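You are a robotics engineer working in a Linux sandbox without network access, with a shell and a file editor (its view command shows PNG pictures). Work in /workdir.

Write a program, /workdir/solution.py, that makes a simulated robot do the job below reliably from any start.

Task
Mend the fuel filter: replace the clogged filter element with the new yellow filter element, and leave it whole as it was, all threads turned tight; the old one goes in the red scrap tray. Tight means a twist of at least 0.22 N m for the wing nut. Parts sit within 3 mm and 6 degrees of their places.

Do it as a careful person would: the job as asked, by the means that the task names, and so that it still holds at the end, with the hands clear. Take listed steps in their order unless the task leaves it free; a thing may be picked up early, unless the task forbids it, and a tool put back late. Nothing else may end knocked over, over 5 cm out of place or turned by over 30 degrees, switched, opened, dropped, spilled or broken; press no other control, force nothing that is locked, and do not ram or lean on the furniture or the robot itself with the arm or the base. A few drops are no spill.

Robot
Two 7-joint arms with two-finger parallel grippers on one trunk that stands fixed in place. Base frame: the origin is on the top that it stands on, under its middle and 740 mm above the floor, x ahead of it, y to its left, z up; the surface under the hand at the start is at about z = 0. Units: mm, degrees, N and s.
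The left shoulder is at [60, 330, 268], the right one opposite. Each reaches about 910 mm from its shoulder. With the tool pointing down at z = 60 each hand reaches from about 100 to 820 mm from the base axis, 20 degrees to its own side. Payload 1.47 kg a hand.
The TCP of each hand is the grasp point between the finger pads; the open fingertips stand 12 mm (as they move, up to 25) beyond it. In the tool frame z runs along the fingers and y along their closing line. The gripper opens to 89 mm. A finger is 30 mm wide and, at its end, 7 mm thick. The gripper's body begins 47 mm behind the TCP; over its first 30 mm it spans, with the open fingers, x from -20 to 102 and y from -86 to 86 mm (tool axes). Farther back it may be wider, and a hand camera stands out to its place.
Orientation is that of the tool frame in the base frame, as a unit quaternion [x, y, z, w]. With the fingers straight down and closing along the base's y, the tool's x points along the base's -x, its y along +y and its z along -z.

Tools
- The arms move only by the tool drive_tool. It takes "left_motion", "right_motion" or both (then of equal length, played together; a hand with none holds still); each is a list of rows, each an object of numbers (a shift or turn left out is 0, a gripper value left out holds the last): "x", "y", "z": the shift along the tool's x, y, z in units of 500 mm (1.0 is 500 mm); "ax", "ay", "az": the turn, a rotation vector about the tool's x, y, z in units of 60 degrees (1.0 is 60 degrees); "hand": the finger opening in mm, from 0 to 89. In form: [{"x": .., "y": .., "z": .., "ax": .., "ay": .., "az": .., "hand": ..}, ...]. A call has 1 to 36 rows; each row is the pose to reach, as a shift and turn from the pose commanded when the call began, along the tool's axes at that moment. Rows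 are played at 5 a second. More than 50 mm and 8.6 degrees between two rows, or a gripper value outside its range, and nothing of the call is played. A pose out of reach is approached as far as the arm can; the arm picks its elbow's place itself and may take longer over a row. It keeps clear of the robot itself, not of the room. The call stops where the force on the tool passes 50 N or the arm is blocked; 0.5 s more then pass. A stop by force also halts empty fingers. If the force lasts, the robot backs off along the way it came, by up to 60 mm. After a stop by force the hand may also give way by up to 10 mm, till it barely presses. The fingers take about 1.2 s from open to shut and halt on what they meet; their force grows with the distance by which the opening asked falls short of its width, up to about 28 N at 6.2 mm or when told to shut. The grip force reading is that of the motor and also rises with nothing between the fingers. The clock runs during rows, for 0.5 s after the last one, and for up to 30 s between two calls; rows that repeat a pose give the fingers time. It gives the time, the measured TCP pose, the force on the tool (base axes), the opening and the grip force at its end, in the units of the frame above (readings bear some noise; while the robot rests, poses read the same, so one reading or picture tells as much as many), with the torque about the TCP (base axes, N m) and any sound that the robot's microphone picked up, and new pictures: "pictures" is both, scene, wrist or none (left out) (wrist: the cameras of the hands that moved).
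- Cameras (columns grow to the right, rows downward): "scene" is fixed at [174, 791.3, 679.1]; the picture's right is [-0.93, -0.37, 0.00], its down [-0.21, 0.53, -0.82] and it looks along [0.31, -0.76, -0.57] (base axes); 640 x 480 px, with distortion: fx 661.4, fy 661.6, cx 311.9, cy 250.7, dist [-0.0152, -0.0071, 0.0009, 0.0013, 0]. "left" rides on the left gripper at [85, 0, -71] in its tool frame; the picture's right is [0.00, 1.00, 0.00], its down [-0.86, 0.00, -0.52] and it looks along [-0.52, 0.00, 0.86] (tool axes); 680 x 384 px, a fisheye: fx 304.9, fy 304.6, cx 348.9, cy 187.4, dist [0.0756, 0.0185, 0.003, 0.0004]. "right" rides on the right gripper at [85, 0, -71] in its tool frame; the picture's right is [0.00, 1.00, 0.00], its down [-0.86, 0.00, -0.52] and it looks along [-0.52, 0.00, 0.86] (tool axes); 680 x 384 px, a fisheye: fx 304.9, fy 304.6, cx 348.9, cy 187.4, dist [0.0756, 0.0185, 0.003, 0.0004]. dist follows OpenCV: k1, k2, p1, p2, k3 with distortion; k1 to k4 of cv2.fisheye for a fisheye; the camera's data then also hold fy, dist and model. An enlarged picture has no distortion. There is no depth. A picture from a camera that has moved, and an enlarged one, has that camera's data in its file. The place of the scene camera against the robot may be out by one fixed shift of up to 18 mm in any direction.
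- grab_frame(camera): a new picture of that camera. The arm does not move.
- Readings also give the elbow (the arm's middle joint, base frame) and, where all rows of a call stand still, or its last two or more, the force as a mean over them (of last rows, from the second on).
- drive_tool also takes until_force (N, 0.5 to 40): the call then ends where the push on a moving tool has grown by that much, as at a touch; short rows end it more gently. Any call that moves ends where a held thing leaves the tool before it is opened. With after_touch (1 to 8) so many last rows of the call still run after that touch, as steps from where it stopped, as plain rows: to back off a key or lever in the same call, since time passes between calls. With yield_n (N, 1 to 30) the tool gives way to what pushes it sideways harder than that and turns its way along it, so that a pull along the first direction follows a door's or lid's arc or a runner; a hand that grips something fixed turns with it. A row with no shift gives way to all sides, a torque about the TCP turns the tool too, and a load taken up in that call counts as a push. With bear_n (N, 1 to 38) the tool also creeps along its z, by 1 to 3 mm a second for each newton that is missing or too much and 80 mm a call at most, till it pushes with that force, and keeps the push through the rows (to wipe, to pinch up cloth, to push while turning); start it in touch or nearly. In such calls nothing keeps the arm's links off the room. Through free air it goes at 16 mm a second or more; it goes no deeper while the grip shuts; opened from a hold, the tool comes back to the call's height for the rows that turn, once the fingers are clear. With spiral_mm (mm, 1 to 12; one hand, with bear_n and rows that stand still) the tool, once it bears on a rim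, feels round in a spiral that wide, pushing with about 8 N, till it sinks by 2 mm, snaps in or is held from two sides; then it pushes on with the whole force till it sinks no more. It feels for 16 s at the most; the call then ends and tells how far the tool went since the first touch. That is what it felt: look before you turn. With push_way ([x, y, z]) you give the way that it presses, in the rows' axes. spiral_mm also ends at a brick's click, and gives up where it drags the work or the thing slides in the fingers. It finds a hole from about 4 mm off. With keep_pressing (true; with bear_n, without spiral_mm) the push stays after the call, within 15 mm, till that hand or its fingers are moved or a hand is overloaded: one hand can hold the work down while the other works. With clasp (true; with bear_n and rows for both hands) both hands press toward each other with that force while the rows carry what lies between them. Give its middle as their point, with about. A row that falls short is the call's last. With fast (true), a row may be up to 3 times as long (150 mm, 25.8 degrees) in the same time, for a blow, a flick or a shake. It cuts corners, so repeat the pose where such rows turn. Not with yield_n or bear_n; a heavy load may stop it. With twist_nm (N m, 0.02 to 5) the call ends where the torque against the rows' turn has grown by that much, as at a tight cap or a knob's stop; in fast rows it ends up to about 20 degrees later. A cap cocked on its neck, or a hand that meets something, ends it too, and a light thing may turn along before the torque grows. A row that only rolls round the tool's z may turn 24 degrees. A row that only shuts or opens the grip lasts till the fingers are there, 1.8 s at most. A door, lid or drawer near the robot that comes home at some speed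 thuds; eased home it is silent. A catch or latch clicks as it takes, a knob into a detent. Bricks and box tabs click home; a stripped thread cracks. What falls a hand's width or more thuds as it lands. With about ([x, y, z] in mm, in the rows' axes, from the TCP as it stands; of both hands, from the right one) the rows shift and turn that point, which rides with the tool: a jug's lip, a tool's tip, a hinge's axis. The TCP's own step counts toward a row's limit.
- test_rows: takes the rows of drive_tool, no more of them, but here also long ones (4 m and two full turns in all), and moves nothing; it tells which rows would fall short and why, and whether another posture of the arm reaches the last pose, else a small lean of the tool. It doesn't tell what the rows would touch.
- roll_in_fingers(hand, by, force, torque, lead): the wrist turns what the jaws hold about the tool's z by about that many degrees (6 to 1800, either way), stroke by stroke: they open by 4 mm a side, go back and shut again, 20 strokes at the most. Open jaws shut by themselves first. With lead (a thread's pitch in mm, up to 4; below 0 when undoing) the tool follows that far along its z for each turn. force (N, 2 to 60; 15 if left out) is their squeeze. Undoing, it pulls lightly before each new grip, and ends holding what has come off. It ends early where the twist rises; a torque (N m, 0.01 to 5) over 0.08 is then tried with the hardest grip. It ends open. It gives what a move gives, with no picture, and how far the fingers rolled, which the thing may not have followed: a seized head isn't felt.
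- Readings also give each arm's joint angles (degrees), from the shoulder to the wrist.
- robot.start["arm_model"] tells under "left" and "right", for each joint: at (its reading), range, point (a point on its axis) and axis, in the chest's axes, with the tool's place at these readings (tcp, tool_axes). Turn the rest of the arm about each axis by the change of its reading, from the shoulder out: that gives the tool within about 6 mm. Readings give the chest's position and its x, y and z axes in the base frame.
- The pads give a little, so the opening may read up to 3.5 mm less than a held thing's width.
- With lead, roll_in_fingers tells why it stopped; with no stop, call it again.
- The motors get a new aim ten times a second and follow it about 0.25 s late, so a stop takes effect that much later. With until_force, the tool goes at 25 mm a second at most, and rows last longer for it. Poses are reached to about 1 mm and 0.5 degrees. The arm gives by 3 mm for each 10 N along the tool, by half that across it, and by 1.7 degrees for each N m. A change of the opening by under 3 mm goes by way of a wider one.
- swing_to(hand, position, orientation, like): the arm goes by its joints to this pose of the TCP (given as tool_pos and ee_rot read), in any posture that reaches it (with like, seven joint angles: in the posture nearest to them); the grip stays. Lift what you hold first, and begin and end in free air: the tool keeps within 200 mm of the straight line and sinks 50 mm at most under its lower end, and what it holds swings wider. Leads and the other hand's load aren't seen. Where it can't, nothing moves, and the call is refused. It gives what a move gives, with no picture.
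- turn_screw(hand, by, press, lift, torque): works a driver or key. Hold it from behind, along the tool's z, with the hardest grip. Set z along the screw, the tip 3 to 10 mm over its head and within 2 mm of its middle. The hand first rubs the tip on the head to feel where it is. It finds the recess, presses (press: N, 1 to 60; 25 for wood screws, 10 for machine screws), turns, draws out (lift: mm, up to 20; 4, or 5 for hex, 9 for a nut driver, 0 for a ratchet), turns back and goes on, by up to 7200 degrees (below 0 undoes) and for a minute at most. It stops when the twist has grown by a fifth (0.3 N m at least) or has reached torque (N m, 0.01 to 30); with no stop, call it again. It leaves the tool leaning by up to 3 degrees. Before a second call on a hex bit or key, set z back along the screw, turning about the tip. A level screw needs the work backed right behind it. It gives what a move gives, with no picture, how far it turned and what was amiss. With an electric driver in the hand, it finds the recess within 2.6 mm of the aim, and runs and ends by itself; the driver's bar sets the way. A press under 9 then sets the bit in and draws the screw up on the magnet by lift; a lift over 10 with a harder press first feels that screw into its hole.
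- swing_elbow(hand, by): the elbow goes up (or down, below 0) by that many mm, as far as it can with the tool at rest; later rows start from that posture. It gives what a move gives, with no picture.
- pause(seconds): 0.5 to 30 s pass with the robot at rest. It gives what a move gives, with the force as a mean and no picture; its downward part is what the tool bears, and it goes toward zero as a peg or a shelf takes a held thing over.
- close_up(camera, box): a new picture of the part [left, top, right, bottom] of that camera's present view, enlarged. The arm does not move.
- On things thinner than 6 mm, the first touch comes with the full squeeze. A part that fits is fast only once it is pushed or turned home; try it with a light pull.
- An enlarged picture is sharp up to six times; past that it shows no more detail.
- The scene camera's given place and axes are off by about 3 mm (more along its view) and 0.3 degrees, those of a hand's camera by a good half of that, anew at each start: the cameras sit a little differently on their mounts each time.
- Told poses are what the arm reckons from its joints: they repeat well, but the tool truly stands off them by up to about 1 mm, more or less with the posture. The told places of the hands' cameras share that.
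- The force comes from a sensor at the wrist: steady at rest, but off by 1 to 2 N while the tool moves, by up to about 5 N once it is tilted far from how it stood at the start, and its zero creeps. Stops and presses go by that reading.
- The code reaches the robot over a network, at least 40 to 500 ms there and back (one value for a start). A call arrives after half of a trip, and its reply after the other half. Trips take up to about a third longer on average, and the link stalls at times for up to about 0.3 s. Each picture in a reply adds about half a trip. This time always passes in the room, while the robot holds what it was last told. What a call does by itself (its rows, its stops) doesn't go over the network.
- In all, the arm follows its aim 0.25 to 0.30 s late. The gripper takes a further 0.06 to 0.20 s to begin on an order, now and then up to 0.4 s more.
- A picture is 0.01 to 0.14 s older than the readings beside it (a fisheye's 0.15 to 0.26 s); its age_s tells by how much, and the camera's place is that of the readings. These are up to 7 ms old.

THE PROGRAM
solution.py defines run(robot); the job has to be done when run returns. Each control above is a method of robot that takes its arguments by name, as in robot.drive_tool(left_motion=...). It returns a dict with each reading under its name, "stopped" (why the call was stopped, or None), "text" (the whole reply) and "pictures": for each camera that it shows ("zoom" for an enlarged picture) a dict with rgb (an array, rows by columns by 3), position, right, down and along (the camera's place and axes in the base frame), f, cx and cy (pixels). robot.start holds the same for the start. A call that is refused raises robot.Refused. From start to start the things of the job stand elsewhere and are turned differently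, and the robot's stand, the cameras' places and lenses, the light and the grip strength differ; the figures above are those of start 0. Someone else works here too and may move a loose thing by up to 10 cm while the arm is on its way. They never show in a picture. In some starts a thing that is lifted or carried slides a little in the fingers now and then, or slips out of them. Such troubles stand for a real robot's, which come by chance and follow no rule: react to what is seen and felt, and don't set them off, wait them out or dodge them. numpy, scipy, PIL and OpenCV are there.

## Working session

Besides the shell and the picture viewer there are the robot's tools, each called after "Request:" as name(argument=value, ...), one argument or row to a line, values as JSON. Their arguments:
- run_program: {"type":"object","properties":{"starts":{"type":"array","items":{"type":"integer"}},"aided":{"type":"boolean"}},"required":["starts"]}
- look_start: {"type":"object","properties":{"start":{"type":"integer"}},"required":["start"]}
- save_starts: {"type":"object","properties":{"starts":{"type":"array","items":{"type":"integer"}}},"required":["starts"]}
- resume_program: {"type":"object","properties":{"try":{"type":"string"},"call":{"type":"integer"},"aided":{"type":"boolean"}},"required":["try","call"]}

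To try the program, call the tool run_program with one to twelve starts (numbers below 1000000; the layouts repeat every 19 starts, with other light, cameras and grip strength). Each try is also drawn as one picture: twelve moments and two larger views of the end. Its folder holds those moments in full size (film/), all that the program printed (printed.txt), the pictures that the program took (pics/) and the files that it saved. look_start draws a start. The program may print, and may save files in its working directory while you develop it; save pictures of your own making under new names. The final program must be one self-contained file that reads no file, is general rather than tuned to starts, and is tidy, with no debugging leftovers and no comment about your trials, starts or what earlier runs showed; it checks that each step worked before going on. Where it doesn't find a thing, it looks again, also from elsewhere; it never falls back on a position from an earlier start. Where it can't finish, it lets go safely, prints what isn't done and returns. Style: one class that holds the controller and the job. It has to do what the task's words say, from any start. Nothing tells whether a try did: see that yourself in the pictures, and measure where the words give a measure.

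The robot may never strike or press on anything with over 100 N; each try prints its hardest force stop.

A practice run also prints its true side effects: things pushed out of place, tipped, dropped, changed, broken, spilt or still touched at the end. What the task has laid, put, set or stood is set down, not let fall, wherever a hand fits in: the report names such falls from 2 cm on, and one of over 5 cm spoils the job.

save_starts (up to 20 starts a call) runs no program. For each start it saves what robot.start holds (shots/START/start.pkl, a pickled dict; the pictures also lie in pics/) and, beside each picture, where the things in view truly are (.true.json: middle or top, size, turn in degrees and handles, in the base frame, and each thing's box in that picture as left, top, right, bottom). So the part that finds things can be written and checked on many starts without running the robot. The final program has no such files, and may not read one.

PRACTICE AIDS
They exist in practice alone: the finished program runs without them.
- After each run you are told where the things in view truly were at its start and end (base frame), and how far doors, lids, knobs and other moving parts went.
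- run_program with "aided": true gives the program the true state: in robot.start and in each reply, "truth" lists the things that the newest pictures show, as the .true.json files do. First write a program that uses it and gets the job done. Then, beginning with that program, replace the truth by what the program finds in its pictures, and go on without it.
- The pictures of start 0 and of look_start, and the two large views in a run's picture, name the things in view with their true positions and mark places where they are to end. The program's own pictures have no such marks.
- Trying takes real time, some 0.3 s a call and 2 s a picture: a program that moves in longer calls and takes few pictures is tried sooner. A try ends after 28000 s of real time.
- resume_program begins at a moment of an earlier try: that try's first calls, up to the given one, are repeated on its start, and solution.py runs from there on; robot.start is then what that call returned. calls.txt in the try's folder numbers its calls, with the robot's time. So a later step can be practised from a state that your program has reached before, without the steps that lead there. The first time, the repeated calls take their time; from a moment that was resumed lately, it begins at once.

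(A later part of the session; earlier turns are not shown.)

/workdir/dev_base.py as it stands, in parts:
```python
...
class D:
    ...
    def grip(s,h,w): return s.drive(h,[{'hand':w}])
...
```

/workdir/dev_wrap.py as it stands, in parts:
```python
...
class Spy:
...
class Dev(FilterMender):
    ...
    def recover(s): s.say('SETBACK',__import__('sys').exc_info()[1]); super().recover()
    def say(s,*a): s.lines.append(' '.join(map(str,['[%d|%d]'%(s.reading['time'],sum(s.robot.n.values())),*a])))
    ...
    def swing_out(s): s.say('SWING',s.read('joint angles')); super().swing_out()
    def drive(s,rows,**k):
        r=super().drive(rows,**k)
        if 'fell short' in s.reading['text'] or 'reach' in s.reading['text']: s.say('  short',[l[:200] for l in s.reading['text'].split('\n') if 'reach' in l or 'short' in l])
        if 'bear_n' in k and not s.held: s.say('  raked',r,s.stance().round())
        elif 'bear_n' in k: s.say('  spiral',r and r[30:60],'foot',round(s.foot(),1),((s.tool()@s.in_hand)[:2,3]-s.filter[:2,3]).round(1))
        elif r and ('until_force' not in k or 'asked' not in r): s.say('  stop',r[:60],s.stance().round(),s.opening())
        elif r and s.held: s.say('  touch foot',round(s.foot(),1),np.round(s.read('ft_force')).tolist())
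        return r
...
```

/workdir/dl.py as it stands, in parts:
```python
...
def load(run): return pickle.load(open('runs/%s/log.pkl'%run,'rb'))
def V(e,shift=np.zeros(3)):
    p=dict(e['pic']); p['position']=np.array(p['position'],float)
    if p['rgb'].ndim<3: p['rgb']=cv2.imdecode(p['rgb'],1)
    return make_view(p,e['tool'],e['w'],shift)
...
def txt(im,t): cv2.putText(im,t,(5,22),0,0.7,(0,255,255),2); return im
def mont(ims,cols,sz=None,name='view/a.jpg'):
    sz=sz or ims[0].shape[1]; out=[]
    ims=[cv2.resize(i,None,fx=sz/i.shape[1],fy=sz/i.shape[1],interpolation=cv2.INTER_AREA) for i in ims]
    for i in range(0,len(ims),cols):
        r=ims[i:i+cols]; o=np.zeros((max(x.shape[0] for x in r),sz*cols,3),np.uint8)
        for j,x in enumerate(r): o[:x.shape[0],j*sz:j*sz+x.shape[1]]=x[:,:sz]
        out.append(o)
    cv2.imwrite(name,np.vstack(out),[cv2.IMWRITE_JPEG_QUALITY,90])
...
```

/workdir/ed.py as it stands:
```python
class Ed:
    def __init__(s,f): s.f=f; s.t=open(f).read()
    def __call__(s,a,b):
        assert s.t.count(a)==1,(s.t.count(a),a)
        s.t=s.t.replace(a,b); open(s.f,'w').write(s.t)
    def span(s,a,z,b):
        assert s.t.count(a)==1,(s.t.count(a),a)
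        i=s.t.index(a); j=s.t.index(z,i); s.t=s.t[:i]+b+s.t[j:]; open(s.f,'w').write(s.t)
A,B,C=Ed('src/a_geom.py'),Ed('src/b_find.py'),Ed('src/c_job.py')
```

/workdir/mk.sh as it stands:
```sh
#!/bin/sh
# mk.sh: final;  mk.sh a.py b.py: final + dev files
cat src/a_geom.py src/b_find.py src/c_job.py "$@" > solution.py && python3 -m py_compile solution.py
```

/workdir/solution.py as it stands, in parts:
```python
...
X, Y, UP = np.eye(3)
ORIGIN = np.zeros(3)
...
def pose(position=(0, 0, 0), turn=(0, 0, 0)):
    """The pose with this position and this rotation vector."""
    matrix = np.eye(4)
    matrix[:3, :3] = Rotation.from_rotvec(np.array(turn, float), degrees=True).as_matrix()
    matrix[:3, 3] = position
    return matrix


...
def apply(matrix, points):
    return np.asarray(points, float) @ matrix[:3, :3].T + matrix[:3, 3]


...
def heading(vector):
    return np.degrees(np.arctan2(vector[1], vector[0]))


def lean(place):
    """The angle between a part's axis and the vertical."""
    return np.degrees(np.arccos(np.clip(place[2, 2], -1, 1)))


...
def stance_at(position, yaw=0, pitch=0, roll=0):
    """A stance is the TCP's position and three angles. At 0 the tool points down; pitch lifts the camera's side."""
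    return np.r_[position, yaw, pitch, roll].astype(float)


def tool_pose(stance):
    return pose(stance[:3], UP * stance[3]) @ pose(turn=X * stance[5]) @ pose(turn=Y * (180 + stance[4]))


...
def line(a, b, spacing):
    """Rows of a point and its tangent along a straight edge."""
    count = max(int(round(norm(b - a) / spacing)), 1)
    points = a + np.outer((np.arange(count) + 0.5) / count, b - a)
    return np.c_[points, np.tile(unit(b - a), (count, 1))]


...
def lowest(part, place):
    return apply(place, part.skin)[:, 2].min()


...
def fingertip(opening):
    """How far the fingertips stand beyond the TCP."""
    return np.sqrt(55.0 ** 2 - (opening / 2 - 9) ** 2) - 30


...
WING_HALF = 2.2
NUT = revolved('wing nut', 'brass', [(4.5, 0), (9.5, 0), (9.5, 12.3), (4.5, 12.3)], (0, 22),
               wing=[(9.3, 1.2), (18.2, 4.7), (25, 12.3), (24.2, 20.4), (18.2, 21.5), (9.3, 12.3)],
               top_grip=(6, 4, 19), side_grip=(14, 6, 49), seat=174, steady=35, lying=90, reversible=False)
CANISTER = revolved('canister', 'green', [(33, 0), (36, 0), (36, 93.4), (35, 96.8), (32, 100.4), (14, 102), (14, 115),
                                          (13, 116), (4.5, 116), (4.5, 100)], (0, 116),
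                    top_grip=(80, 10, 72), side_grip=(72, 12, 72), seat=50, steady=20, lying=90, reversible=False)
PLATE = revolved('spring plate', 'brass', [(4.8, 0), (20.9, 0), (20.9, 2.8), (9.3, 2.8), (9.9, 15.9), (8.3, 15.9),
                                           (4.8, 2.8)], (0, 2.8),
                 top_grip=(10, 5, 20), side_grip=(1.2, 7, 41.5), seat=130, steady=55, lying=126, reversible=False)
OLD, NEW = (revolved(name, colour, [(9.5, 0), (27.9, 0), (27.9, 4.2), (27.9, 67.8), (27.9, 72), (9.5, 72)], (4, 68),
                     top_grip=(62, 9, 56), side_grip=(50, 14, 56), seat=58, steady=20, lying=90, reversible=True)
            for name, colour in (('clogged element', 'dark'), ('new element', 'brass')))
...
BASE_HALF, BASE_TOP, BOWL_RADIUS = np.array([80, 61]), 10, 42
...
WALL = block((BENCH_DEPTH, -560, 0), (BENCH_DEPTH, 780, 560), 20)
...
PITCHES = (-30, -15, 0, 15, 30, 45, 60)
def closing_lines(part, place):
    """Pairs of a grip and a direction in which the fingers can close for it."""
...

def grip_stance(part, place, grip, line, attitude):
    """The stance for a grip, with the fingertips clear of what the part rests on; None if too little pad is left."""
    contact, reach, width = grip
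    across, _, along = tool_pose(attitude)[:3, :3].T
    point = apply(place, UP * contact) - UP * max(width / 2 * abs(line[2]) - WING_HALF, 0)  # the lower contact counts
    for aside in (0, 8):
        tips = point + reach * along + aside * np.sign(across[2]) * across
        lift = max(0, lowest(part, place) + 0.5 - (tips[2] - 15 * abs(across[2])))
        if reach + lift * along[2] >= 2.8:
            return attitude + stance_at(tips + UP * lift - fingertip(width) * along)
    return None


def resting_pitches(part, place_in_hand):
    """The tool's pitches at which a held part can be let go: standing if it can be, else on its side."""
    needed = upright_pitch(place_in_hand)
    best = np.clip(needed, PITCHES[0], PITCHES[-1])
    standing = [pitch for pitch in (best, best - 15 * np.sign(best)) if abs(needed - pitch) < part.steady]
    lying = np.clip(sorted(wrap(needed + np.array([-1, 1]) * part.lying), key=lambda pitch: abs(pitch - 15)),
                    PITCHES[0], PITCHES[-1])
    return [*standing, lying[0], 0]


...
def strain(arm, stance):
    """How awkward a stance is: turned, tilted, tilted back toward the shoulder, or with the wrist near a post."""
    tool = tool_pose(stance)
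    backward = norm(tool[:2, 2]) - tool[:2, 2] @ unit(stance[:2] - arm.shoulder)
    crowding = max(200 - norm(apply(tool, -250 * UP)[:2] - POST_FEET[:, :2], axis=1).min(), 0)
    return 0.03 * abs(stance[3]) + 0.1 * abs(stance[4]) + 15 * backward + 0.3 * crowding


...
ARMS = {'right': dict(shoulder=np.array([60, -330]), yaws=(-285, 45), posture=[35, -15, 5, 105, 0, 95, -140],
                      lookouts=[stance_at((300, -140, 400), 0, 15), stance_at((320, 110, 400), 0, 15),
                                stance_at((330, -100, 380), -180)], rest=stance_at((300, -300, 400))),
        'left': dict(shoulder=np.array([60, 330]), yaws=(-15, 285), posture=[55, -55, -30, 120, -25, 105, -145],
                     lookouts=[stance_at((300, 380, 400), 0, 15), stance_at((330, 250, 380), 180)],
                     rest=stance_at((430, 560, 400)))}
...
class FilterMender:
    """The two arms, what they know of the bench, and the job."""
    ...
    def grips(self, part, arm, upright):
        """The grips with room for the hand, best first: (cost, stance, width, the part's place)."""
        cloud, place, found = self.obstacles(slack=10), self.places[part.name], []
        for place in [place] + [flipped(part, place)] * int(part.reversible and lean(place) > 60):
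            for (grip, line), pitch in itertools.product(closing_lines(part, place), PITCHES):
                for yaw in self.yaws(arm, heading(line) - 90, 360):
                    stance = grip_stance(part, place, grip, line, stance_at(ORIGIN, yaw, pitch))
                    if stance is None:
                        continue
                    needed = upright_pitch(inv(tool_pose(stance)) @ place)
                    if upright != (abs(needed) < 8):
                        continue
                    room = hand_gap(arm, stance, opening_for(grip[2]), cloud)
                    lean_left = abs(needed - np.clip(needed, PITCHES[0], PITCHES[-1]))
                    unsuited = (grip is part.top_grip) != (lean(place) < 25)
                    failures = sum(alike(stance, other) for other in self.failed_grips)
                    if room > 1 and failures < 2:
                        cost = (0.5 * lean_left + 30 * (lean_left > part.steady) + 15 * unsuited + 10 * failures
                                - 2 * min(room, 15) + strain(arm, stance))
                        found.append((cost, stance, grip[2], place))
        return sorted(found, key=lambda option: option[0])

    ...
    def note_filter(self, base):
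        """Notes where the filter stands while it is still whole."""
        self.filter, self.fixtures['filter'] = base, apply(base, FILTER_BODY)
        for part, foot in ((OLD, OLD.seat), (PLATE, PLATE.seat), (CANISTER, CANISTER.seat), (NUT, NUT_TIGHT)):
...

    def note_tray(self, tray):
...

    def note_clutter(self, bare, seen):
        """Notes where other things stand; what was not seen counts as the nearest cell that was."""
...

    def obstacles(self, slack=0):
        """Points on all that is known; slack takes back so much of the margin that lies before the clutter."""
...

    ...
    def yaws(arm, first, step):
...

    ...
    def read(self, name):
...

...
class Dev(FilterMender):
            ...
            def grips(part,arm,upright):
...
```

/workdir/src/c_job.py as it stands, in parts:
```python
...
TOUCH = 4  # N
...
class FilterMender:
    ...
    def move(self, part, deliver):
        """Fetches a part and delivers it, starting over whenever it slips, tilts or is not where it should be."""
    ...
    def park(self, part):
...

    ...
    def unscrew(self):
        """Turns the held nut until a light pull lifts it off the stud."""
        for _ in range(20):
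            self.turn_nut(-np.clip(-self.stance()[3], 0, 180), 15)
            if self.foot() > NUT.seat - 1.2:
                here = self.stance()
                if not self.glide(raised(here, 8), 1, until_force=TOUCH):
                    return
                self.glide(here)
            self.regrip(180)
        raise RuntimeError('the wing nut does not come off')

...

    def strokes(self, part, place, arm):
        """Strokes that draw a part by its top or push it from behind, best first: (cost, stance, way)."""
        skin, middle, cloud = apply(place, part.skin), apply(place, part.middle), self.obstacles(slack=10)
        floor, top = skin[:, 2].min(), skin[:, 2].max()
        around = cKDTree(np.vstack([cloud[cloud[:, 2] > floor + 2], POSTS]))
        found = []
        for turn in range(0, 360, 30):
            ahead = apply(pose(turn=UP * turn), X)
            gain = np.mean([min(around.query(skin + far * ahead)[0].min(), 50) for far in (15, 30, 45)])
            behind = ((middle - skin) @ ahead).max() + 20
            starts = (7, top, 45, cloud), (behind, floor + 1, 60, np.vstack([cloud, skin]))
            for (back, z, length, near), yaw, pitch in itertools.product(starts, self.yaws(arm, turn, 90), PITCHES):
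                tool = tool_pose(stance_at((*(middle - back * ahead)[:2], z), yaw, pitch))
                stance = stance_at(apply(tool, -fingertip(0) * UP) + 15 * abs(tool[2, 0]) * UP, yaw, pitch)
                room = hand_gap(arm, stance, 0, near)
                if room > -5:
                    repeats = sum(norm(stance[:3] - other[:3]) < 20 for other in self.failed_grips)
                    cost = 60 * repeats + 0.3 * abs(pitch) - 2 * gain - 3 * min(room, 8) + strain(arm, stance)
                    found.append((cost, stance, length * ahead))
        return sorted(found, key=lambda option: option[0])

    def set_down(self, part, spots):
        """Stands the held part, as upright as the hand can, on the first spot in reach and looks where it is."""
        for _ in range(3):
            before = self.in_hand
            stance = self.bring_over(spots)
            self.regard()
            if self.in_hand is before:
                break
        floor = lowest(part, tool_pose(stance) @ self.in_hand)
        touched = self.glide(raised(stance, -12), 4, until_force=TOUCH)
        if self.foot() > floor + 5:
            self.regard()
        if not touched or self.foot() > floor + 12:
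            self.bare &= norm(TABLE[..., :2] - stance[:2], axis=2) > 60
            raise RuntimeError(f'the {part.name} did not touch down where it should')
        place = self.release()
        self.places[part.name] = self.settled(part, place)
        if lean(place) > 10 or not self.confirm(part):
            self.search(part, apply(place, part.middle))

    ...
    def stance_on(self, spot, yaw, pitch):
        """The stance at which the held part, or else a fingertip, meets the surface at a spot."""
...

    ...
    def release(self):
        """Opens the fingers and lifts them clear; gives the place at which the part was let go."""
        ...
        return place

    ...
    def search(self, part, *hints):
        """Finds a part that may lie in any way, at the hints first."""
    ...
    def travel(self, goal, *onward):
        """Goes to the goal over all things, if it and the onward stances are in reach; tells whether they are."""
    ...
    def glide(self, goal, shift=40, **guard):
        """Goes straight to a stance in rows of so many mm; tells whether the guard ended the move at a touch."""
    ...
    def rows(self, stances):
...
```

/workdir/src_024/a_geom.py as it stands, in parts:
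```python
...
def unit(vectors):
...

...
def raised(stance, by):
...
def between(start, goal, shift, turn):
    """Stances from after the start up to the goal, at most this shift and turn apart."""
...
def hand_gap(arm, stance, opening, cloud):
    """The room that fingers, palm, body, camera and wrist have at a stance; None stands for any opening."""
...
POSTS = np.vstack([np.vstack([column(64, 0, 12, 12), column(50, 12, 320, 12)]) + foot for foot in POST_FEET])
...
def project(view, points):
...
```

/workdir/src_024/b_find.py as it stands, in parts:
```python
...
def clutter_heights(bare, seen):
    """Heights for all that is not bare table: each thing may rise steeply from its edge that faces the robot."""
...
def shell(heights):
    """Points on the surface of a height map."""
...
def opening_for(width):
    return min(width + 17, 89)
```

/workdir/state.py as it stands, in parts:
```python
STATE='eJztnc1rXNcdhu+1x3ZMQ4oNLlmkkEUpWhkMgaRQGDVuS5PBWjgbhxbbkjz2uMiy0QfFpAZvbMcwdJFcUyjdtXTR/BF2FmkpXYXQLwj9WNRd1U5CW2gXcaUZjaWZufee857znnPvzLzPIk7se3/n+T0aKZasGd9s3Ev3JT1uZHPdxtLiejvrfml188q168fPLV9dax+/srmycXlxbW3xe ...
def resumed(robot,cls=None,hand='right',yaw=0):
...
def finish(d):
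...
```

```bash
cd /workdir && cat > e1.py <<'EOF'
from ed import *
B.span('''def grip_stance(''','''def resting_pitches''','''def grip_stance(part, place, grip, line, attitude, aside):
    """The stance for a grip so far off the pads' middle, with the fingertips clear of what the part rests on.

    None if too little of the pads would be left on the part.
    """
    contact, reach, width = grip
    across, _, along = tool_pose(attitude)[:3, :3].T
    point = apply(place, UP * contact) - UP * max(width / 2 * abs(line[2]) - WING_HALF, 0)  # the lower contact counts
    tips = point + reach * along + aside * across
    lift = max(0, lowest(part, place) + 0.5 - (tips[2] - 15 * abs(across[2])))
    return attitude + stance_at(tips + UP * lift - fingertip(width) * along) if reach + lift * along[2] >= 2.8 else None


''')
C('''            for (grip, line), pitch in itertools.product(closing_lines(part, place), PITCHES):
                for yaw in self.yaws(arm, heading(line) - 90, 360):
                    stance = grip_stance(part, place, grip, line, stance_at(ORIGIN, yaw, pitch))
''','''            for (grip, line), pitch, aside in itertools.product(closing_lines(part, place), PITCHES, (0, -8, 8)):
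                for yaw in self.yaws(arm, heading(line) - 90, 360):
                    stance = grip_stance(part, place, grip, line, stance_at(ORIGIN, yaw, pitch), aside)
''')
C('''                                - 2 * min(room, 15) + strain(arm, stance))
                        found.append((cost, stance, grip[2], place))''','''                                + 2.5 * abs(aside) - 2 * min(room, 15) + strain(arm, stance))
                        found.append((cost, stance, grip[2], place))''')
EOF
python3 e1.py; ./mk.sh dev_wrap.py state.py && cat > t25.py <<'EOF'
import time,pickle,zlib,base64
exec(open('solution.py').read())
S=pickle.loads(zlib.decompress(base64.b64decode(STATE)))
d=FilterMender.__new__(FilterMender); d.fixtures={'wall':WALL}; d.wings=-90; d.places={}; d.failed_grips=[]
d.note_filter(S['base']); d.note_tray(S['tray']); d.note_clutter(S['bare'],S['seen'])
arm=SimpleNamespace(name='right',**ARMS['right'])
rng=np.random.default_rng(0); full=dict(d.places)
for part,keep in ((PLATE,[OLD]),(NUT,[OLD,PLATE,CANISTER])):
    d.places={p.name:full[p.name] for p in keep}; cloud=d.obstacles(); tree=cKDTree(cloud[cloud[:,2]>11]); cases=[]
    while len(cases)<14:
        xy=rng.uniform(-1,1,2)*(BASE_HALF-3)
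        P=pose(apply(d.filter,(*xy,10)),UP*rng.uniform(0,360))
        if part is NUT and rng.random()<.5: P=pose(UP*9.5)@P@pose(turn=X*90)@pose(-UP*6)
        if norm(xy)>45 and tree.query(apply(P,part.skin))[0].min()>2.5: cases.append((xy,P))
    for play in (17,12,8):
        opening_for=lambda w: min(w+play,89); out=[]; t0=time.time()
        for xy,P in cases:
            d.places[part.name]=P; g=d.grips(part,arm,True); k='U'
            if not g: g=d.grips(part,arm,False); k='n'
            out.append('%s%d'%(k,len(g)) if g else '--')
        print(part.name,play,' '.join(out),round(time.time()-t0))
    print([(xy.round().tolist(),round(lean(P))) for xy,P in cases])
EOF
python3 t25.py
```

```text
spring plate 17 U4 U4 n1 U4 U5 n1 n3 n2 U3 n3 n2 U3 n1 n3 38
spring plate 12 U5 U5 U3 U4 U5 U1 U1 U3 U5 U2 U3 U5 U1 U5 12
spring plate 8 U6 U5 U5 U6 U6 U3 U3 U5 U5 U5 U3 U5 U3 U6 12
[([32.0, -57.0], 0), ([29.0, -58.0], 0), ([36.0, 58.0], 0), ([-33.0, 57.0], 0), ([30.0, 58.0], 0), ([36.0, -55.0], 0), ([35.0, -56.0], 0), ([35.0, 57.0], 0), ([-32.0, -57.0], 0), ([-36.0, 57.0], 0), ([36.0, 55.0], 0), ([-33.0, -56.0], 0), ([-36.0, 54.0], 0), ([-34.0, 57.0], 0)]
wing nut 17 n1 -- -- -- n2 -- n3 -- -- -- -- n4 -- U1 7
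wing nut 12 -- -- -- -- n2 -- n2 -- -- -- -- n4 -- U1 7
wing nut 8 n2 -- -- -- n2 -- n3 -- -- -- -- n4 -- U1 7
[([-21.0, 51.0], 0), ([48.0, -42.0], 0), ([-40.0, 48.0], 0), ([29.0, 48.0], 90), ([-74.0, 24.0], 90), ([44.0, 45.0], 90), ([27.0, 52.0], 0), ([38.0, 43.0], 0), ([44.0, 51.0], 0), ([31.0, 51.0], 90), ([49.0, -35.0], 0), ([-67.0, -28.0], 0), ([-46.0, 53.0], 0), ([32.0, 56.0], 0)]
```

```bash
cd /workdir && cat > e1.py <<'EOF'
from ed import *
B("min(width + 17, 89)","min(width + 13, 89)")
C('''                        here = self.stance()
                        self.drive(self.rows(between(here, here + stance_at(way), 3, 1)), bear_n=5)
''','''                        self.glide(raised(self.stance(), -1.5))
                        self.glide(self.stance() + stance_at(way), 3, until_force=10)
''')
C.span('''    def strokes(self, part, place, arm):''','''    def set_down(self, part, spots):''','''    def strokes(self, part, place, arm):
        """Strokes that draw a part by its top or push it from behind, best first: (cost, stance, way)."""
        skin, middle, cloud = apply(place, part.skin), apply(place, part.middle), self.obstacles(slack=10)
        around, found = cKDTree(np.vstack([cloud[cloud[:, 2] > middle[2]], POSTS])), []
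        for turn in range(0, 360, 30):
            ahead = apply(pose(turn=UP * turn), X)
            gain = np.diff(around.query([middle, middle + 40 * ahead])[0])[0]
            if gain < 5:
                continue
            on_top = 7, skin[:, 2].max(), 45, cloud
            behind = ((middle - skin) @ ahead).max() + 20, skin[:, 2].min() + 1, 60, np.vstack([cloud, skin])
            for (back, z, length, near), yaw, pitch in itertools.product((on_top, behind), self.yaws(arm, turn, 45), PITCHES):
                tool = tool_pose(stance_at((*(middle - back * ahead)[:2], z), yaw, pitch))
                stance = stance_at(apply(tool, -fingertip(0) * UP) + 15 * abs(tool[2, 0]) * UP, yaw, pitch)
                room = hand_gap(arm, stance, 0, near)
                if room > 0 and all(hand_gap(arm, stance + stance_at(far * ahead), 0, cloud) > 0 for far in (20, 40)):
                    repeats = sum(norm(stance[:3] - other[:3]) < 20 for other in self.failed_grips)
                    cost = 60 * repeats + 0.3 * abs(pitch) - 2 * gain - 3 * min(room, 8) + strain(arm, stance)
                    found.append((cost, stance, length * ahead))
        return sorted(found, key=lambda option: option[0])

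''')
EOF
python3 e1.py; ./mk.sh dev_wrap.py state.py && python3 - <<'EOF'
s=open('t25.py').read()
s=s[:s.index('    for play in')]+'''    for xy,P in cases[:2 if part is PLATE else 14]:
        d.places[part.name]=P; g=d.grips(part,arm,True) or d.grips(part,arm,False); d.places.pop(part.name); t0=time.time()
        st=d.strokes(part,P,arm); m=apply(P,part.middle); R=inv(d.filter)[:3,:3]
        print(xy.round(),round(lean(P)),len(g),len(st),round(time.time()-t0),[((R@(apply(tool_pose(s[1]),UP*24.3)-m)).round().tolist(),s[1][3:5].tolist(),(R@s[2]).round()[:2].tolist()) for s in st[:1]], sum(norm(s[2])>50 for s in st))
'''
open('t26.py','w').write(s)
EOF
python3 t26.py
```

```text
[ 32. -57.] 0 4 66 5 [([0.0, 7.0, 12.0], [45.0, -15.0], [-2.0, -45.0])] 0
[ 29. -58.] 0 5 62 5 [([0.0, 7.0, 12.0], [45.0, -15.0], [-2.0, -45.0])] 2
[-21.  51.] 0 0 5 8 [([44.0, -2.0, 3.0], [-45.0, 60.0], [-60.0, 3.0])] 2
[ 48. -42.] 0 0 61 8 [([-3.0, 6.0, 15.0], [30.0, -15.0], [20.0, -40.0])] 0
[-40.  48.] 0 0 20 7 [([6.0, -4.0, 15.0], [-120.0, -15.0], [-38.0, 25.0])] 0
[29. 48.] 90 0 27 9 [([-4.0, -6.0, 22.0], [-75.0, 60.0], [25.0, 38.0])] 2
[-74.  24.] 90 2 42 9 [([-0.0, -7.0, 9.0], [-90.0, 0.0], [2.0, 45.0])] 0
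[44. 45.] 90 0 55 8 [([-4.0, -6.0, 20.0], [-75.0, 45.0], [25.0, 38.0])] 0
[27. 52.] 0 2 25 9 [([-0.0, -7.0, 24.0], [-90.0, 60.0], [2.0, 45.0])] 0
[38. 43.] 0 0 28 9 [([-4.0, -6.0, 24.0], [-75.0, 60.0], [25.0, 38.0])] 0
[44. 51.] 0 0 64 10 [([-4.0, -6.0, 15.0], [-210.0, -15.0], [25.0, 38.0])] 0
[31. 51.] 90 0 48 10 [([-4.0, -6.0, 22.0], [-75.0, 60.0], [25.0, 38.0])] 2
[ 49. -35.] 0 0 40 7 [([-3.0, 6.0, 18.0], [30.0, -30.0], [20.0, -40.0])] 0
[-67. -28.] 0 4 56 7 [([0.0, 7.0, 15.0], [-90.0, -15.0], [-2.0, -45.0])] 0
[-46.  53.] 0 0 28 7 [([3.0, -6.0, 15.0], [-105.0, -15.0], [-20.0, 40.0])] 0
[32. 56.] 0 1 56 9 [([-4.0, -6.0, 18.0], [-75.0, 30.0], [25.0, 38.0])] 2
```

```bash
cd /workdir && cat > e1.py <<'EOF'
from ed import *
C('''                tool = tool_pose(stance_at((*(middle - back * ahead)[:2], z), yaw, pitch))
                stance = stance_at(apply(tool, -fingertip(0) * UP) + 15 * abs(tool[2, 0]) * UP, yaw, pitch)
''','''                corner = tool_pose(stance_at((*(middle - back * ahead)[:2], z), yaw, pitch))
                stance = stance_at(apply(corner, (15 * np.sign(pitch), 0, -fingertip(0))), yaw, pitch)
''')
C("on_top = 7, skin","on_top = 5, skin")
C("if self.glide(raised(stance, -15), 4, until_force=TOUCH) and","if self.glide(raised(stance, -25), 4, until_force=TOUCH) and")
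EOF
python3 e1.py
cat > y5.py <<'EOF'
def run(robot):
    d=resumed(robot,yaw=0)
    try:
        d.places.pop(NUT.name,None); d.search(NUT,np.array([460,-179,10.]))
        for xy,yaw in (((42,46),-20),((-40,-48),-120),((48,-42),-60),((-10,54),-90)):
            def drop(p):
                at=apply(d.filter,(*xy,0)); out=unit(at-d.filter[:3,3])
                for y in sorted(d.yaws(d.arm,0,15),key=lambda y:abs(y-yaw)):
                    for pitch in (0,15,-15,30,-30):
                        st=d.stance_on(at+UP*40,y,pitch)
                        if hand_gap(d.arm,st,32,d.obstacles())>3 and d.travel(raised(st,170),st):
                            d.glide(st,10,until_force=4); d.say('DROP',st.round()); d.release(); return
                d.say('nodrop'); d.park(p)
            try: d.move(NUT,drop)
            except Exception as e: d.say('FAILED',repr(e)); d.recover(); break
        d.move(NUT,d.park)
    except Exception: traceback.print_exc()
    finish(d)
EOF
./mk.sh dev_wrap.py state.py y5.py; awk '$2>930 && $2<943' runs/025_start1002/calls.txt
```

```text
533 932.5 s drive_tool
534 933.8 s drive_tool
535 935.9 s drive_tool
536 937.0 s pause
537 937.2 s close_up
538 938.0 s test_rows
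539 939.1 s drive_tool
540 941.2 s drive_tool
541 942.1 s drive_tool
```

```bash
cd /workdir && sed -i 's/d=resumed(robot,yaw=0)/d=resumed(robot,yaw=-90)/; s/\[460,-179,10.\]/[552,-304,10.]/' y5.py && ./mk.sh dev_wrap.py state.py y5.py
```

```text
(no output)
```

Request:
resume_program(
  try="024_start1002",
  call=423,
  aided=true,
)

```text
start 1002: the program ran to its end; ended at 1641 s after 608 calls; force stops 0; side effects: none; picture: runs/026_start1002/film.png
truly, at the start (base frame, mm): yellow filter element middle [245.0, 202.0, 36.0], turned -141.0 degrees; filter canister middle [305.0, -20.0, 108.0], turned -90.0 degrees; wing nut middle [305.0, -20.0, 177.0], turned -90.0 degrees; red scrap tray top [305.0, -305.0, 4.0], turned -90.0 degrees; leaflet middle [526.0, 183.0, 133.0], turned -78.0 degrees; scrap tray middle [305.0, -305.0, 18.0], turned -90.0 degrees
truly, at the end (base frame, mm): yellow filter element middle [245.0, 202.0, 36.0], turned -141.0 degrees; filter canister middle [305.0, -20.0, 108.0], turned -90.0 degrees; wing nut middle [521.0, -311.0, 9.0], turned 93.0 degrees; red scrap tray top [305.0, -305.0, 4.0], turned -90.0 degrees; work gloves middle [634.0, -447.0, 13.0], turned -76.0 degrees; scrap tray middle [305.0, -305.0, 18.0], turned -90.0 degrees
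Trying again: the fingers met something on the way to the wing nut.
Trying again: the fingers met something on the way to the wing nut.
Trying again: the fingers met something on the way to the wing nut.
Trying again: the fingers met something on the way to the wing nut.
Trying again: the fingers met something on the way to the wing nut.
Trying again: the fingers met something on the way to the wing nut.
Trying again: the fingers met something on the way to the wing nut.
Trying again: the fingers met something on the way to the wing nut.
Trying again: the left arm has no way to [430. 560. 400.].
Trying again: the left arm has no way to [430. 560. 400.].
Trying again: the left arm has no way to [430. 560. 400.].
Trying again: the left arm has no way to [430. 560. 400.].
Trying again: the left arm has no way to [430. 560. 400.].
Trying again: the left arm has no way to [430. 560. 400.].
Trying again: the left arm has no way to [430. 560. 400.].
Trying again: the left arm has no way to [430. 560. 400.].
Trying again: the left arm has no way to [430. 560. 400.].
Trying again: the left arm has no way to [430. 560. 400.].
Trying again: the left arm has no way to [430. 560. 400.].
Trying again: the left arm has no way to [430. 560. 400.].
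Trying again: the left arm has no way to [430. 560. 400.].
Trying again: the left arm has no way to [430. 560. 400.].
Traceback (most recent call last):
  File "solution.py", line 1537, in run
    d.move(NUT,d.park)
    ~~~~~~^^^^^^^^^^^^
  File "solution.py", line 796, in move
    raise RuntimeError(f'the {part.name} could not be brought to its place')
RuntimeError: the wing nut could not be brought to its place
```

```bash
cd /workdir; cut -c1-170 runs/026_start1002/log.txt
```

```text
[715|4] SWING [-36.4, 81.4, 142.0, 80.4, -87.8, 142.1, -175.5]
[732|15]   examine right [552.0, -304.0, 10.0] ([552.2, -304.1, 9.5], 0.0, 90) ([552.0, -304.0, 9.0], -7.0, 90, 153.0)
[732|15] grip wing nut right False 89
[732|15] RAKE ([552.2, -304.1, 9.5], 0.0, 90)
[752|16] SWING [-64.4, 56.1, 122.7, 98.3, -48.9, 111.2, -172.9]
[783|35]   examine right [552.0, -274.0, 10.0] ([551.8, -303.8, 9.5], 0.0, 90) ([552.0, -304.0, 9.0], -7.0, 90, 153.0)
[783|35] grip wing nut right False 89
[783|35] RAKE ([551.8, -303.8, 9.5], 0.0, 90)
[838|56]   examine right [567.0, -278.0, 9.0] ([552.0, -303.7, 9.6], 0.0, 89) ([552.0, -304.0, 9.0], -7.0, 90, 153.0)
[838|56] grip wing nut right False 89
[838|56] RAKE ([552.0, -303.7, 9.6], 0.0, 89)
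[892|77]   examine right [552.0, -274.0, 10.0] ([551.8, -303.7, 9.5], 0.0, 90) ([552.0, -304.0, 9.0], -7.0, 90, 153.0)
[892|77] grip wing nut right False 89
[892|77] RAKE ([551.8, -303.7, 9.5], 0.0, 90)
[948|101]   examine right [522.0, -304.0, 10.0] ([551.8, -303.5, 9.6], 0.0, 89) ([552.0, -304.0, 9.0], -7.0, 90, 153.0)
[948|101] grip wing nut right False 89
[948|101] RAKE ([551.8, -303.5, 9.6], 0.0, 89)
[988|111] SWING [6.2, -32.9, -0.5, 140.3, -28.0, 32.6, 38.9]
[1011|125]   examine right [578.0, -288.0, 10.0] ([551.9, -303.7, 9.6], 0.0, 89) ([552.0, -304.0, 9.0], -7.0, 90, 153.0)
[1011|125] grip wing nut right False 89
[1011|125] RAKE ([551.9, -303.7, 9.6], 0.0, 89)
[1070|144] SWING [100.9, -30.6, -75.7, 92.1, -29.4, 95.2, -155.5]
[1077|150]   examine right [526.0, -319.0, 10.0] ([521.6, -312.3, 9.5], 0.0, 91) ([522.0, -312.0, 9.0], -7.0, 90, 91.0)
[1093|154] grip wing nut right [517.0, -312.0, 23.0, -179.0, 0.0, 0.0] 49
[1103|160] SETBACK the fingers met something on the way to the wing nut
[1126|178]   examine right [520.0, -312.0, 18.0] ([521.7, -311.8, 9.8], 0.0, 88) ([521.0, -312.0, 9.0], -7.0, 90, 92.0)
[1138|181] grip wing nut right [517.0, -312.0, 23.0, -178.0, 0.0, 0.0] 49
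[1147|186] SETBACK the fingers met something on the way to the wing nut
[1169|204]   examine right [520.0, -312.0, 18.0] ([521.7, -311.9, 9.7], 0.0, 89) ([521.0, -312.0, 9.0], -7.0, 90, 92.0)
[1188|208] grip wing nut right [525.0, -312.0, 23.0, 2.0, 0.0, 0.0] 49
[1197|213] SETBACK the fingers met something on the way to the wing nut
[1203|217] SWING [-80.1, 28.7, 104.7, 92.8, -28.0, 94.7, -157.7]
[1217|228] SWING [79.9, -10.1, -71.0, 94.9, -9.6, 88.3, -170.7]
[1224|234]   examine right [520.0, -316.0, 18.0] ([521.1, -311.8, 9.6], 0.0, 90) ([521.0, -312.0, 9.0], -7.0, 90, 92.0)
[1237|236] grip wing nut right [524.0, -312.0, 23.0, 1.0, 0.0, 0.0] 49
[1246|241] SETBACK the fingers met something on the way to the wing nut
[1252|245] SWING [102.7, -32.8, -74.3, 92.0, -31.7, 96.7, -154.6]
[1265|256] SWING [79.6, -10.3, -70.5, 94.9, -9.7, 88.4, -170.3]
[1272|262]   examine right [520.0, -316.0, 18.0] ([521.7, -311.7, 9.8], 0.0, 88) ([521.0, -312.0, 9.0], -7.0, 90, 92.0)
[1289|266] grip wing nut right [519.0, -312.0, 27.0, -177.0, 45.0, 0.0] 49
[1299|272] SETBACK the fingers met something on the way to the wing nut
[1321|289]   examine right [520.0, -312.0, 18.0] ([521.7, -311.8, 9.7], 0.0, 89) ([521.0, -312.0, 9.0], -7.0, 90, 92.0)
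[1353|300] grip wing nut left [514.0, -312.0, 25.0, 182.0, 60.0, 0.0] 49
[1365|306] SETBACK the fingers met something on the way to the wing nut
[1408|349]   examine left [512.0, -300.0, 18.0] ([521.9, -312.8, 9.7], 0.0, 89) ([521.0, -312.0, 9.0], -7.0, 90, 92.0)
[1431|356] grip wing nut left [519.0, -313.0, 27.0, 183.0, 45.0, 0.0] 49
[1443|362] SETBACK the fingers met something on the way to the wing nut
[1485|405]   examine left [512.0, -300.0, 18.0] ([521.8, -312.4, 9.8], 0.0, 89) ([521.0, -311.0, 9.0], -7.0, 90, 93.0)
[1510|412] grip wing nut left [519.0, -313.0, 27.0, 183.0, 45.0, 0.0] 49
[1520|418] SETBACK the fingers met something on the way to the wing nut
[1524|421] FAILED RuntimeError('the wing nut could not be brought to its place')
[1524|421] SETBACK the wing nut could not be brought to its place
[1527|424]   short ['left hand out of reach, approached as far as the arm can: row 3 (row 3: the arm would meet the other arm; short by 15.0 mm and 0.0 degrees)']
[1528|425]   short ['left hand out of reach, approached as far as the arm can: row 1 (row 1: the arm would meet the other arm; short by 17.0 mm and 0.0 degrees)']
[1529|426]   short ['left hand out of reach, approached as far as the arm can: row 1 (row 1: the arm would meet the other arm; short by 17.0 mm and 0.0 degrees)']
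[1529|434] SETBACK the left arm has no way to [430. 560. 400.]
[1535|437]   short ['left hand out of reach, approached as far as the arm can: row 1 (row 1: the arm would meet the other arm; short by 18.0 mm and 0.0 degrees)']
[1536|438]   short ['left hand out of reach, approached as far as the arm can: row 1 (row 1: the arm would meet the other arm; short by 18.0 mm and 0.0 degrees)']
[1537|439]   short ['left hand out of reach, approached as far as the arm can: row 1 (row 1: the arm would meet the other arm; short by 18.0 mm and 0.0 degrees)']
[1537|447] SETBACK the left arm has no way to [430. 560. 400.]
[1543|450]   short ['left hand out of reach, approached as far as the arm can: row 1 (row 1: the arm would meet the other arm; short by 18.0 mm and 0.0 degrees)']
[1544|451]   short ['left hand out of reach, approached as far as the arm can: row 1 (row 1: the arm would meet the other arm; short by 18.0 mm and 0.0 degrees)']
[1545|452]   short ['left hand out of reach, approached as far as the arm can: row 1 (row 1: the arm would meet the other arm; short by 18.0 mm and 0.0 degrees)']
[1545|460] SETBACK the left arm has no way to [430. 560. 400.]
[1551|463]   short ['left hand out of reach, approached as far as the arm can: row 1 (row 1: the arm would meet the other arm; short by 18.0 mm and 0.0 degrees)']
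[1552|464]   short ['left hand out of reach, approached as far as the arm can: row 1 (row 1: the arm would meet the other arm; short by 18.0 mm and 0.0 degrees)']
[1553|465]   short ['left hand out of reach, approached as far as the arm can: row 1 (row 1: the arm would meet the other arm; short by 18.0 mm and 0.0 degrees)']
[1553|473] SETBACK the left arm has no way to [430. 560. 400.]
[1559|476]   short ['left hand out of reach, approached as far as the arm can: row 1 (row 1: the arm would meet the other arm; short by 18.0 mm and 0.0 degrees)']
[1560|477]   short ['left hand out of reach, approached as far as the arm can: row 1 (row 1: the arm would meet the other arm; short by 18.0 mm and 0.0 degrees)']
[1561|478]   short ['left hand out of reach, approached as far as the arm can: row 1 (row 1: the arm would meet the other arm; short by 18.0 mm and 0.0 degrees)']
[1561|486] SETBACK the left arm has no way to [430. 560. 400.]
[1567|489]   short ['left hand out of reach, approached as far as the arm can: row 1 (row 1: the arm would meet the other arm; short by 18.0 mm and 0.0 degrees)']
[1568|490]   short ['left hand out of reach, approached as far as the arm can: row 1 (row 1: the arm would meet the other arm; short by 18.0 mm and 0.0 degrees)']
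[1569|491]   short ['left hand out of reach, approached as far as the arm can: row 1 (row 1: the arm would meet the other arm; short by 18.0 mm and 0.0 degrees)']
[1569|499] SETBACK the left arm has no way to [430. 560. 400.]
[1575|502]   short ['left hand out of reach, approached as far as the arm can: row 1 (row 1: the arm would meet the other arm; short by 18.0 mm and 0.0 degrees)']
[1576|503]   short ['left hand out of reach, approached as far as the arm can: row 1 (row 1: the arm would meet the other arm; short by 18.0 mm and 0.0 degrees)']
[1577|504]   short ['left hand out of reach, approached as far as the arm can: row 1 (row 1: the arm would meet the other arm; short by 18.0 mm and 0.0 degrees)']
[1577|512] SETBACK the left arm has no way to [430. 560. 400.]
[1583|515]   short ['left hand out of reach, approached as far as the arm can: row 1 (row 1: the arm would meet the other arm; short by 18.0 mm and 0.0 degrees)']
[1584|516]   short ['left hand out of reach, approached as far as the arm can: row 1 (row 1: the arm would meet the other arm; short by 18.0 mm and 0.0 degrees)']
[1585|517]   short ['left hand out of reach, approached as far as the arm can: row 1 (row 1: the arm would meet the other arm; short by 18.0 mm and 0.0 degrees)']
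[1585|525] SETBACK the left arm has no way to [430. 560. 400.]
[1591|528]   short ['left hand out of reach, approached as far as the arm can: row 1 (row 1: the arm would meet the other arm; short by 18.0 mm and 0.0 degrees)']
[1592|529]   short ['left hand out of reach, approached as far as the arm can: row 1 (row 1: the arm would meet the other arm; short by 18.0 mm and 0.0 degrees)']
[1593|530]   short ['left hand out of reach, approached as far as the arm can: row 1 (row 1: the arm would meet the other arm; short by 18.0 mm and 0.0 degrees)']
[1593|538] SETBACK the left arm has no way to [430. 560. 400.]
[1599|541]   short ['left hand out of reach, approached as far as the arm can: row 1 (row 1: the arm would meet the other arm; short by 18.0 mm and 0.0 degrees)']
[1600|542]   short ['left hand out of reach, approached as far as the arm can: row 1 (row 1: the arm would meet the other arm; short by 18.0 mm and 0.0 degrees)']
[1600|543]   short ['left hand out of reach, approached as far as the arm can: row 1 (row 1: the arm would meet the other arm; short by 18.0 mm and 0.0 degrees)']
[1600|551] SETBACK the left arm has no way to [430. 560. 400.]
[1607|554]   short ['left hand out of reach, approached as far as the arm can: row 1 (row 1: the arm would meet the other arm; short by 18.0 mm and 0.0 degrees)']
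[1607|555]   short ['left hand out of reach, approached as far as the arm can: row 1 (row 1: the arm would meet the other arm; short by 18.0 mm and 0.0 degrees)']
[1608|556]   short ['left hand out of reach, approached as far as the arm can: row 1 (row 1: the arm would meet the other arm; short by 18.0 mm and 0.0 degrees)']
[1608|564] SETBACK the left arm has no way to [430. 560. 400.]
[1614|567]   short ['left hand out of reach, approached as far as the arm can: row 1 (row 1: the arm would meet the other arm; short by 18.0 mm and 0.0 degrees)']
[1615|568]   short ['left hand out of reach, approached as far as the arm can: row 1 (row 1: the arm would meet the other arm; short by 18.0 mm and 0.0 degrees)']
[1616|569]   short ['left hand out of reach, approached as far as the arm can: row 1 (row 1: the arm would meet the other arm; short by 18.0 mm and 0.0 degrees)']
[1616|577] SETBACK the left arm has no way to [430. 560. 400.]
[1622|580]   short ['left hand out of reach, approached as far as the arm can: row 1 (row 1: the arm would meet the other arm; short by 18.0 mm and 0.0 degrees)']
[1623|581]   short ['left hand out of reach, approached as far as the arm can: row 1 (row 1: the arm would meet the other arm; short by 18.0 mm and 0.0 degrees)']
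[1624|582]   short ['left hand out of reach, approached as far as the arm can: row 1 (row 1: the arm would meet the other arm; short by 18.0 mm and 0.0 degrees)']
[1624|590] SETBACK the left arm has no way to [430. 560. 400.]
[1630|593]   short ['left hand out of reach, approached as far as the arm can: row 1 (row 1: the arm would meet the other arm; short by 18.0 mm and 0.0 degrees)']
[1631|594]   short ['left hand out of reach, approached as far as the arm can: row 1 (row 1: the arm would meet the other arm; short by 18.0 mm and 0.0 degrees)']
[1632|595]   short ['left hand out of reach, approached as far as the arm can: row 1 (row 1: the arm would meet the other arm; short by 18.0 mm and 0.0 degrees)']
[1632|603] SETBACK the left arm has no way to [430. 560. 400.]
[1638|606]   short ['left hand out of reach, approached as far as the arm can: row 1 (row 1: the arm would meet the other arm; short by 18.0 mm and 0.0 degrees)']
[1639|607]   short ['left hand out of reach, approached as far as the arm can: row 1 (row 1: the arm would meet the other arm; short by 18.0 mm and 0.0 degrees)']
[1640|608]   short ['left hand out of reach, approached as far as the arm can: row 1 (row 1: the arm would meet the other arm; short by 18.0 mm and 0.0 degrees)']
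[1640|608] {'pause': 67, 'grab_frame': 9, 'drive_tool': 272, 'swing_to': 8, 'test_rows': 216, 'close_up': 36}
```

```bash
cd /workdir && rm -f view/a.jpg; ls runs/026_start1002/film; cat > t27.py <<'EOF'
from dl import *
import base64,zlib
exec(open('state.py').readline()); S=pickle.loads(zlib.decompress(base64.b64decode(STATE)))
L=load('026_start1002'); ims=[]
h=clutter_heights(S['bare'],S['seen']); sh=shell(h)
for e in L:
    if 1095<=e['time']<=1127:
        v=V(e,e['shift']); im=v.rgb[:,:,::-1].copy()
        for u in project(v,(sh[sh[:,2]<6]+10*X)): cv2.circle(im,tuple(np.clip(np.rint(u),-9999,9999).astype(int).tolist()),3 if v.fisheye is None else 1,(0,0,255),-1)
        ims.append(txt(im,'%d %s'%(e['time'],e['tag'])))
ims+=[cv2.imread(f) for f in sorted(glob.glob('runs/026_start1002/film/*.png'))[1:5]]
mont(ims,4,480)
EOF
python3 t27.py; awk '$2>750 && $2<785' runs/026_start1002/calls.txt | tr '\n' ';'
```

```text
00_712s.png
01_752s.png
02_857s.png
03_912s.png
04_968s.png
05_1087s.png
06_1147s.png
07_1282s.png
08_1354s.png
09_1427s.png
10_1582s.png
11_1641s.png
439 752.3 s drive_tool;440 755.7 s swing_to;441 755.9 s test_rows;442 758.6 s drive_tool;443 760.8 s drive_tool;444 766.0 s drive_tool;445 767.7 s drive_tool;446 769.4 s drive_tool;447 769.8 s test_rows;448 770.9 s drive_tool;449 773.2 s drive_tool;450 774.3 s pause;451 774.5 s close_up;452 774.9 s test_rows;453 776.0 s drive_tool;454 780.2 s drive_tool;455 781.3 s drive_tool;456 782.2 s drive_tool;457 783.4 s pause;458 783.6 s close_up;
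```

View /workdir/view/a.jpg

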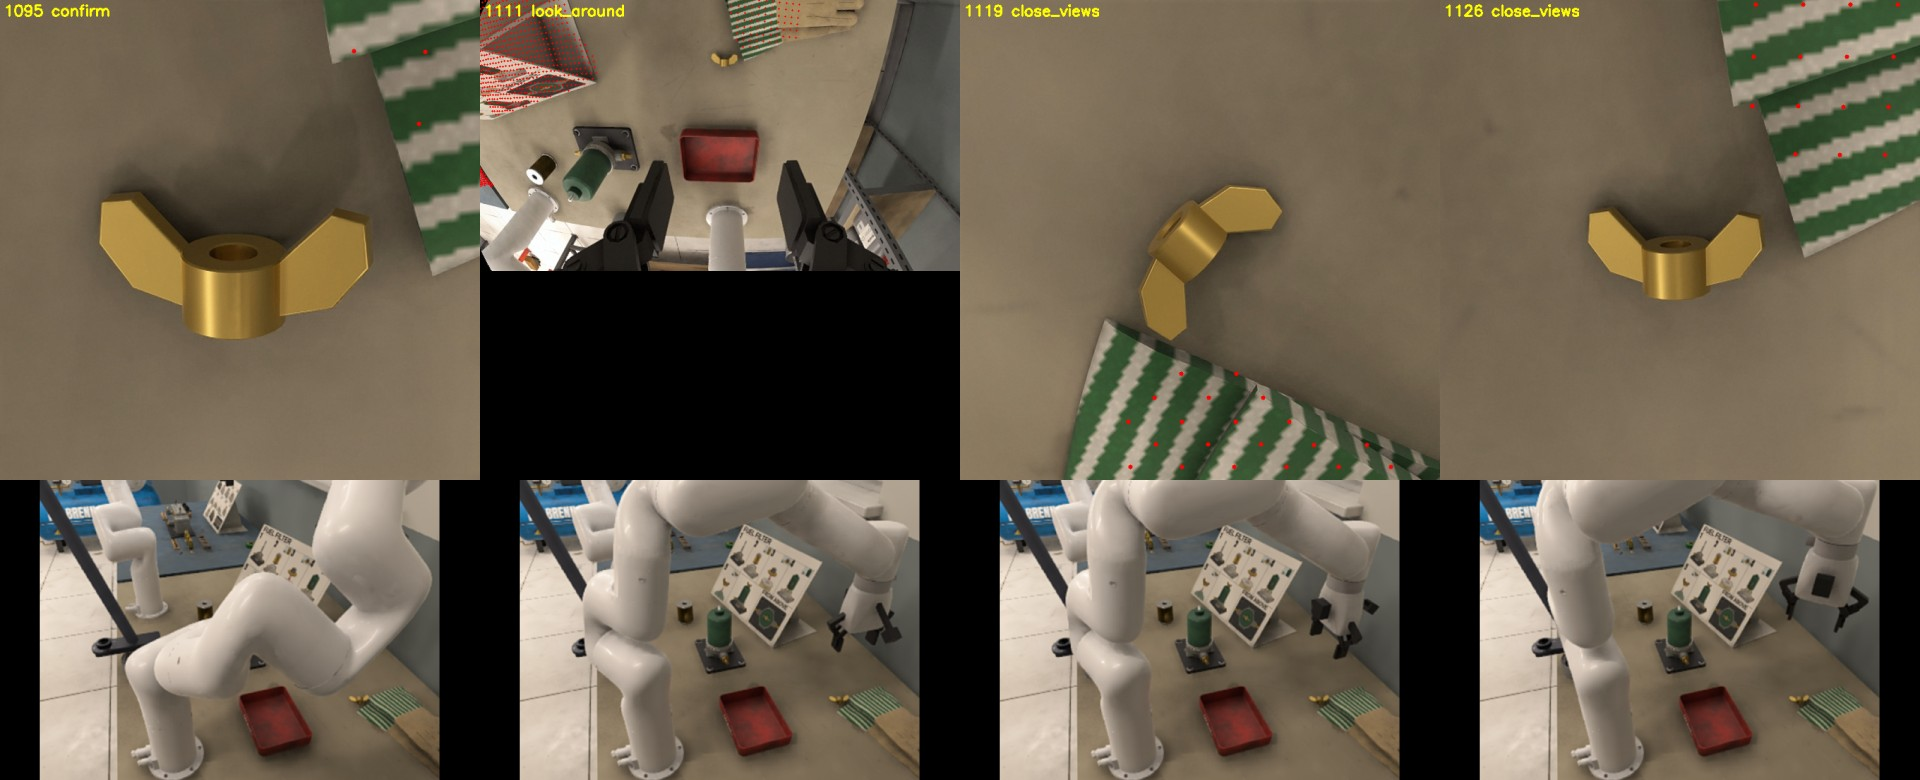

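```bash
cd /workdir && cat > y6.py <<'EOF'
def run(robot):
    d=Dev(Spy(robot))
    d.arm=d.right; d.swing_out()
    d.glide(stance_at((305,-160,300))); d.drive([{'hand':0}]); d.glide(stance_at((305,-160,45)))
    print(d.glide(stance_at((305,-160,10)),4,until_force=4),d.stance().round())
    for kw in (dict(until_force=10),dict(yield_n=8)):
        here=d.stance()
        try:
            r=d.drive(d.rows(between(here,here+stance_at((0,90,0)),3,1)),bear_n=5,**kw); print(kw,r,d.stance().round(),d.read('ft_force'))
            d.glide(raised(here,3)); d.glide(raised(here,-10),4,until_force=4)
        except Exception as e: print(kw,repr(e))
    raise SystemError('probe only')
EOF
./mk.sh dev_wrap.py y6.py
```

```text
(no output)
```

Request:
run_program(
  starts=[1002],
  aided=true,
)

```text
start 1002: the program crashed; ended at 20 s after 11 calls; force stops 1, the hardest at 56 N; side effects: none; picture: runs/027_start1002/film.png
truly, at the start (base frame, mm): yellow filter element middle [245.0, 202.0, 36.0], turned -141.0 degrees; filter canister middle [305.0, -20.0, 108.0], turned -90.0 degrees; wing nut middle [305.0, -20.0, 177.0], turned -90.0 degrees; red scrap tray top [305.0, -305.0, 4.0], turned -90.0 degrees; leaflet middle [526.0, 183.0, 133.0], turned -78.0 degrees; scrap tray middle [305.0, -305.0, 18.0], turned -90.0 degrees
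truly, at the end (base frame, mm): yellow filter element middle [245.0, 202.0, 36.0], turned -141.0 degrees; filter canister middle [305.0, -20.0, 108.0], turned -90.0 degrees; wing nut middle [305.0, -20.0, 177.0], turned -90.0 degrees; red scrap tray top [305.0, -305.0, 4.0], turned -90.0 degrees; scrap tray middle [305.0, -305.0, 18.0], turned -90.0 degrees; leaflet middle [526.0, 183.0, 133.0], turned -78.0 degrees; work gloves middle [633.0, -442.0, 13.0], turned -78.0 degrees
True [ 305. -159.   25.    0.    0.    0.]
{'until_force': 10} stopped in row 3 (right hand): the force on the tool changed by as much as was asked; the commanded pose now lies on the row's line, as far along as the tool got [ 304. -158.   24.   -0.    0.    0.] [0.1, -0.7, 0.9]
{'yield_n': 8} stopped in row 24 (right hand): the force on the tool passed its limit at 56 N (the readings are from after the stop); the commanded pose is now the measured one [ 305. -114.   25.   -1.    1.   -0.] [0.4, -3.8, 2.1]
Traceback (most recent call last):
  File "solution.py", line 1522, in run
    raise SystemError('probe only')
SystemError: probe only
```

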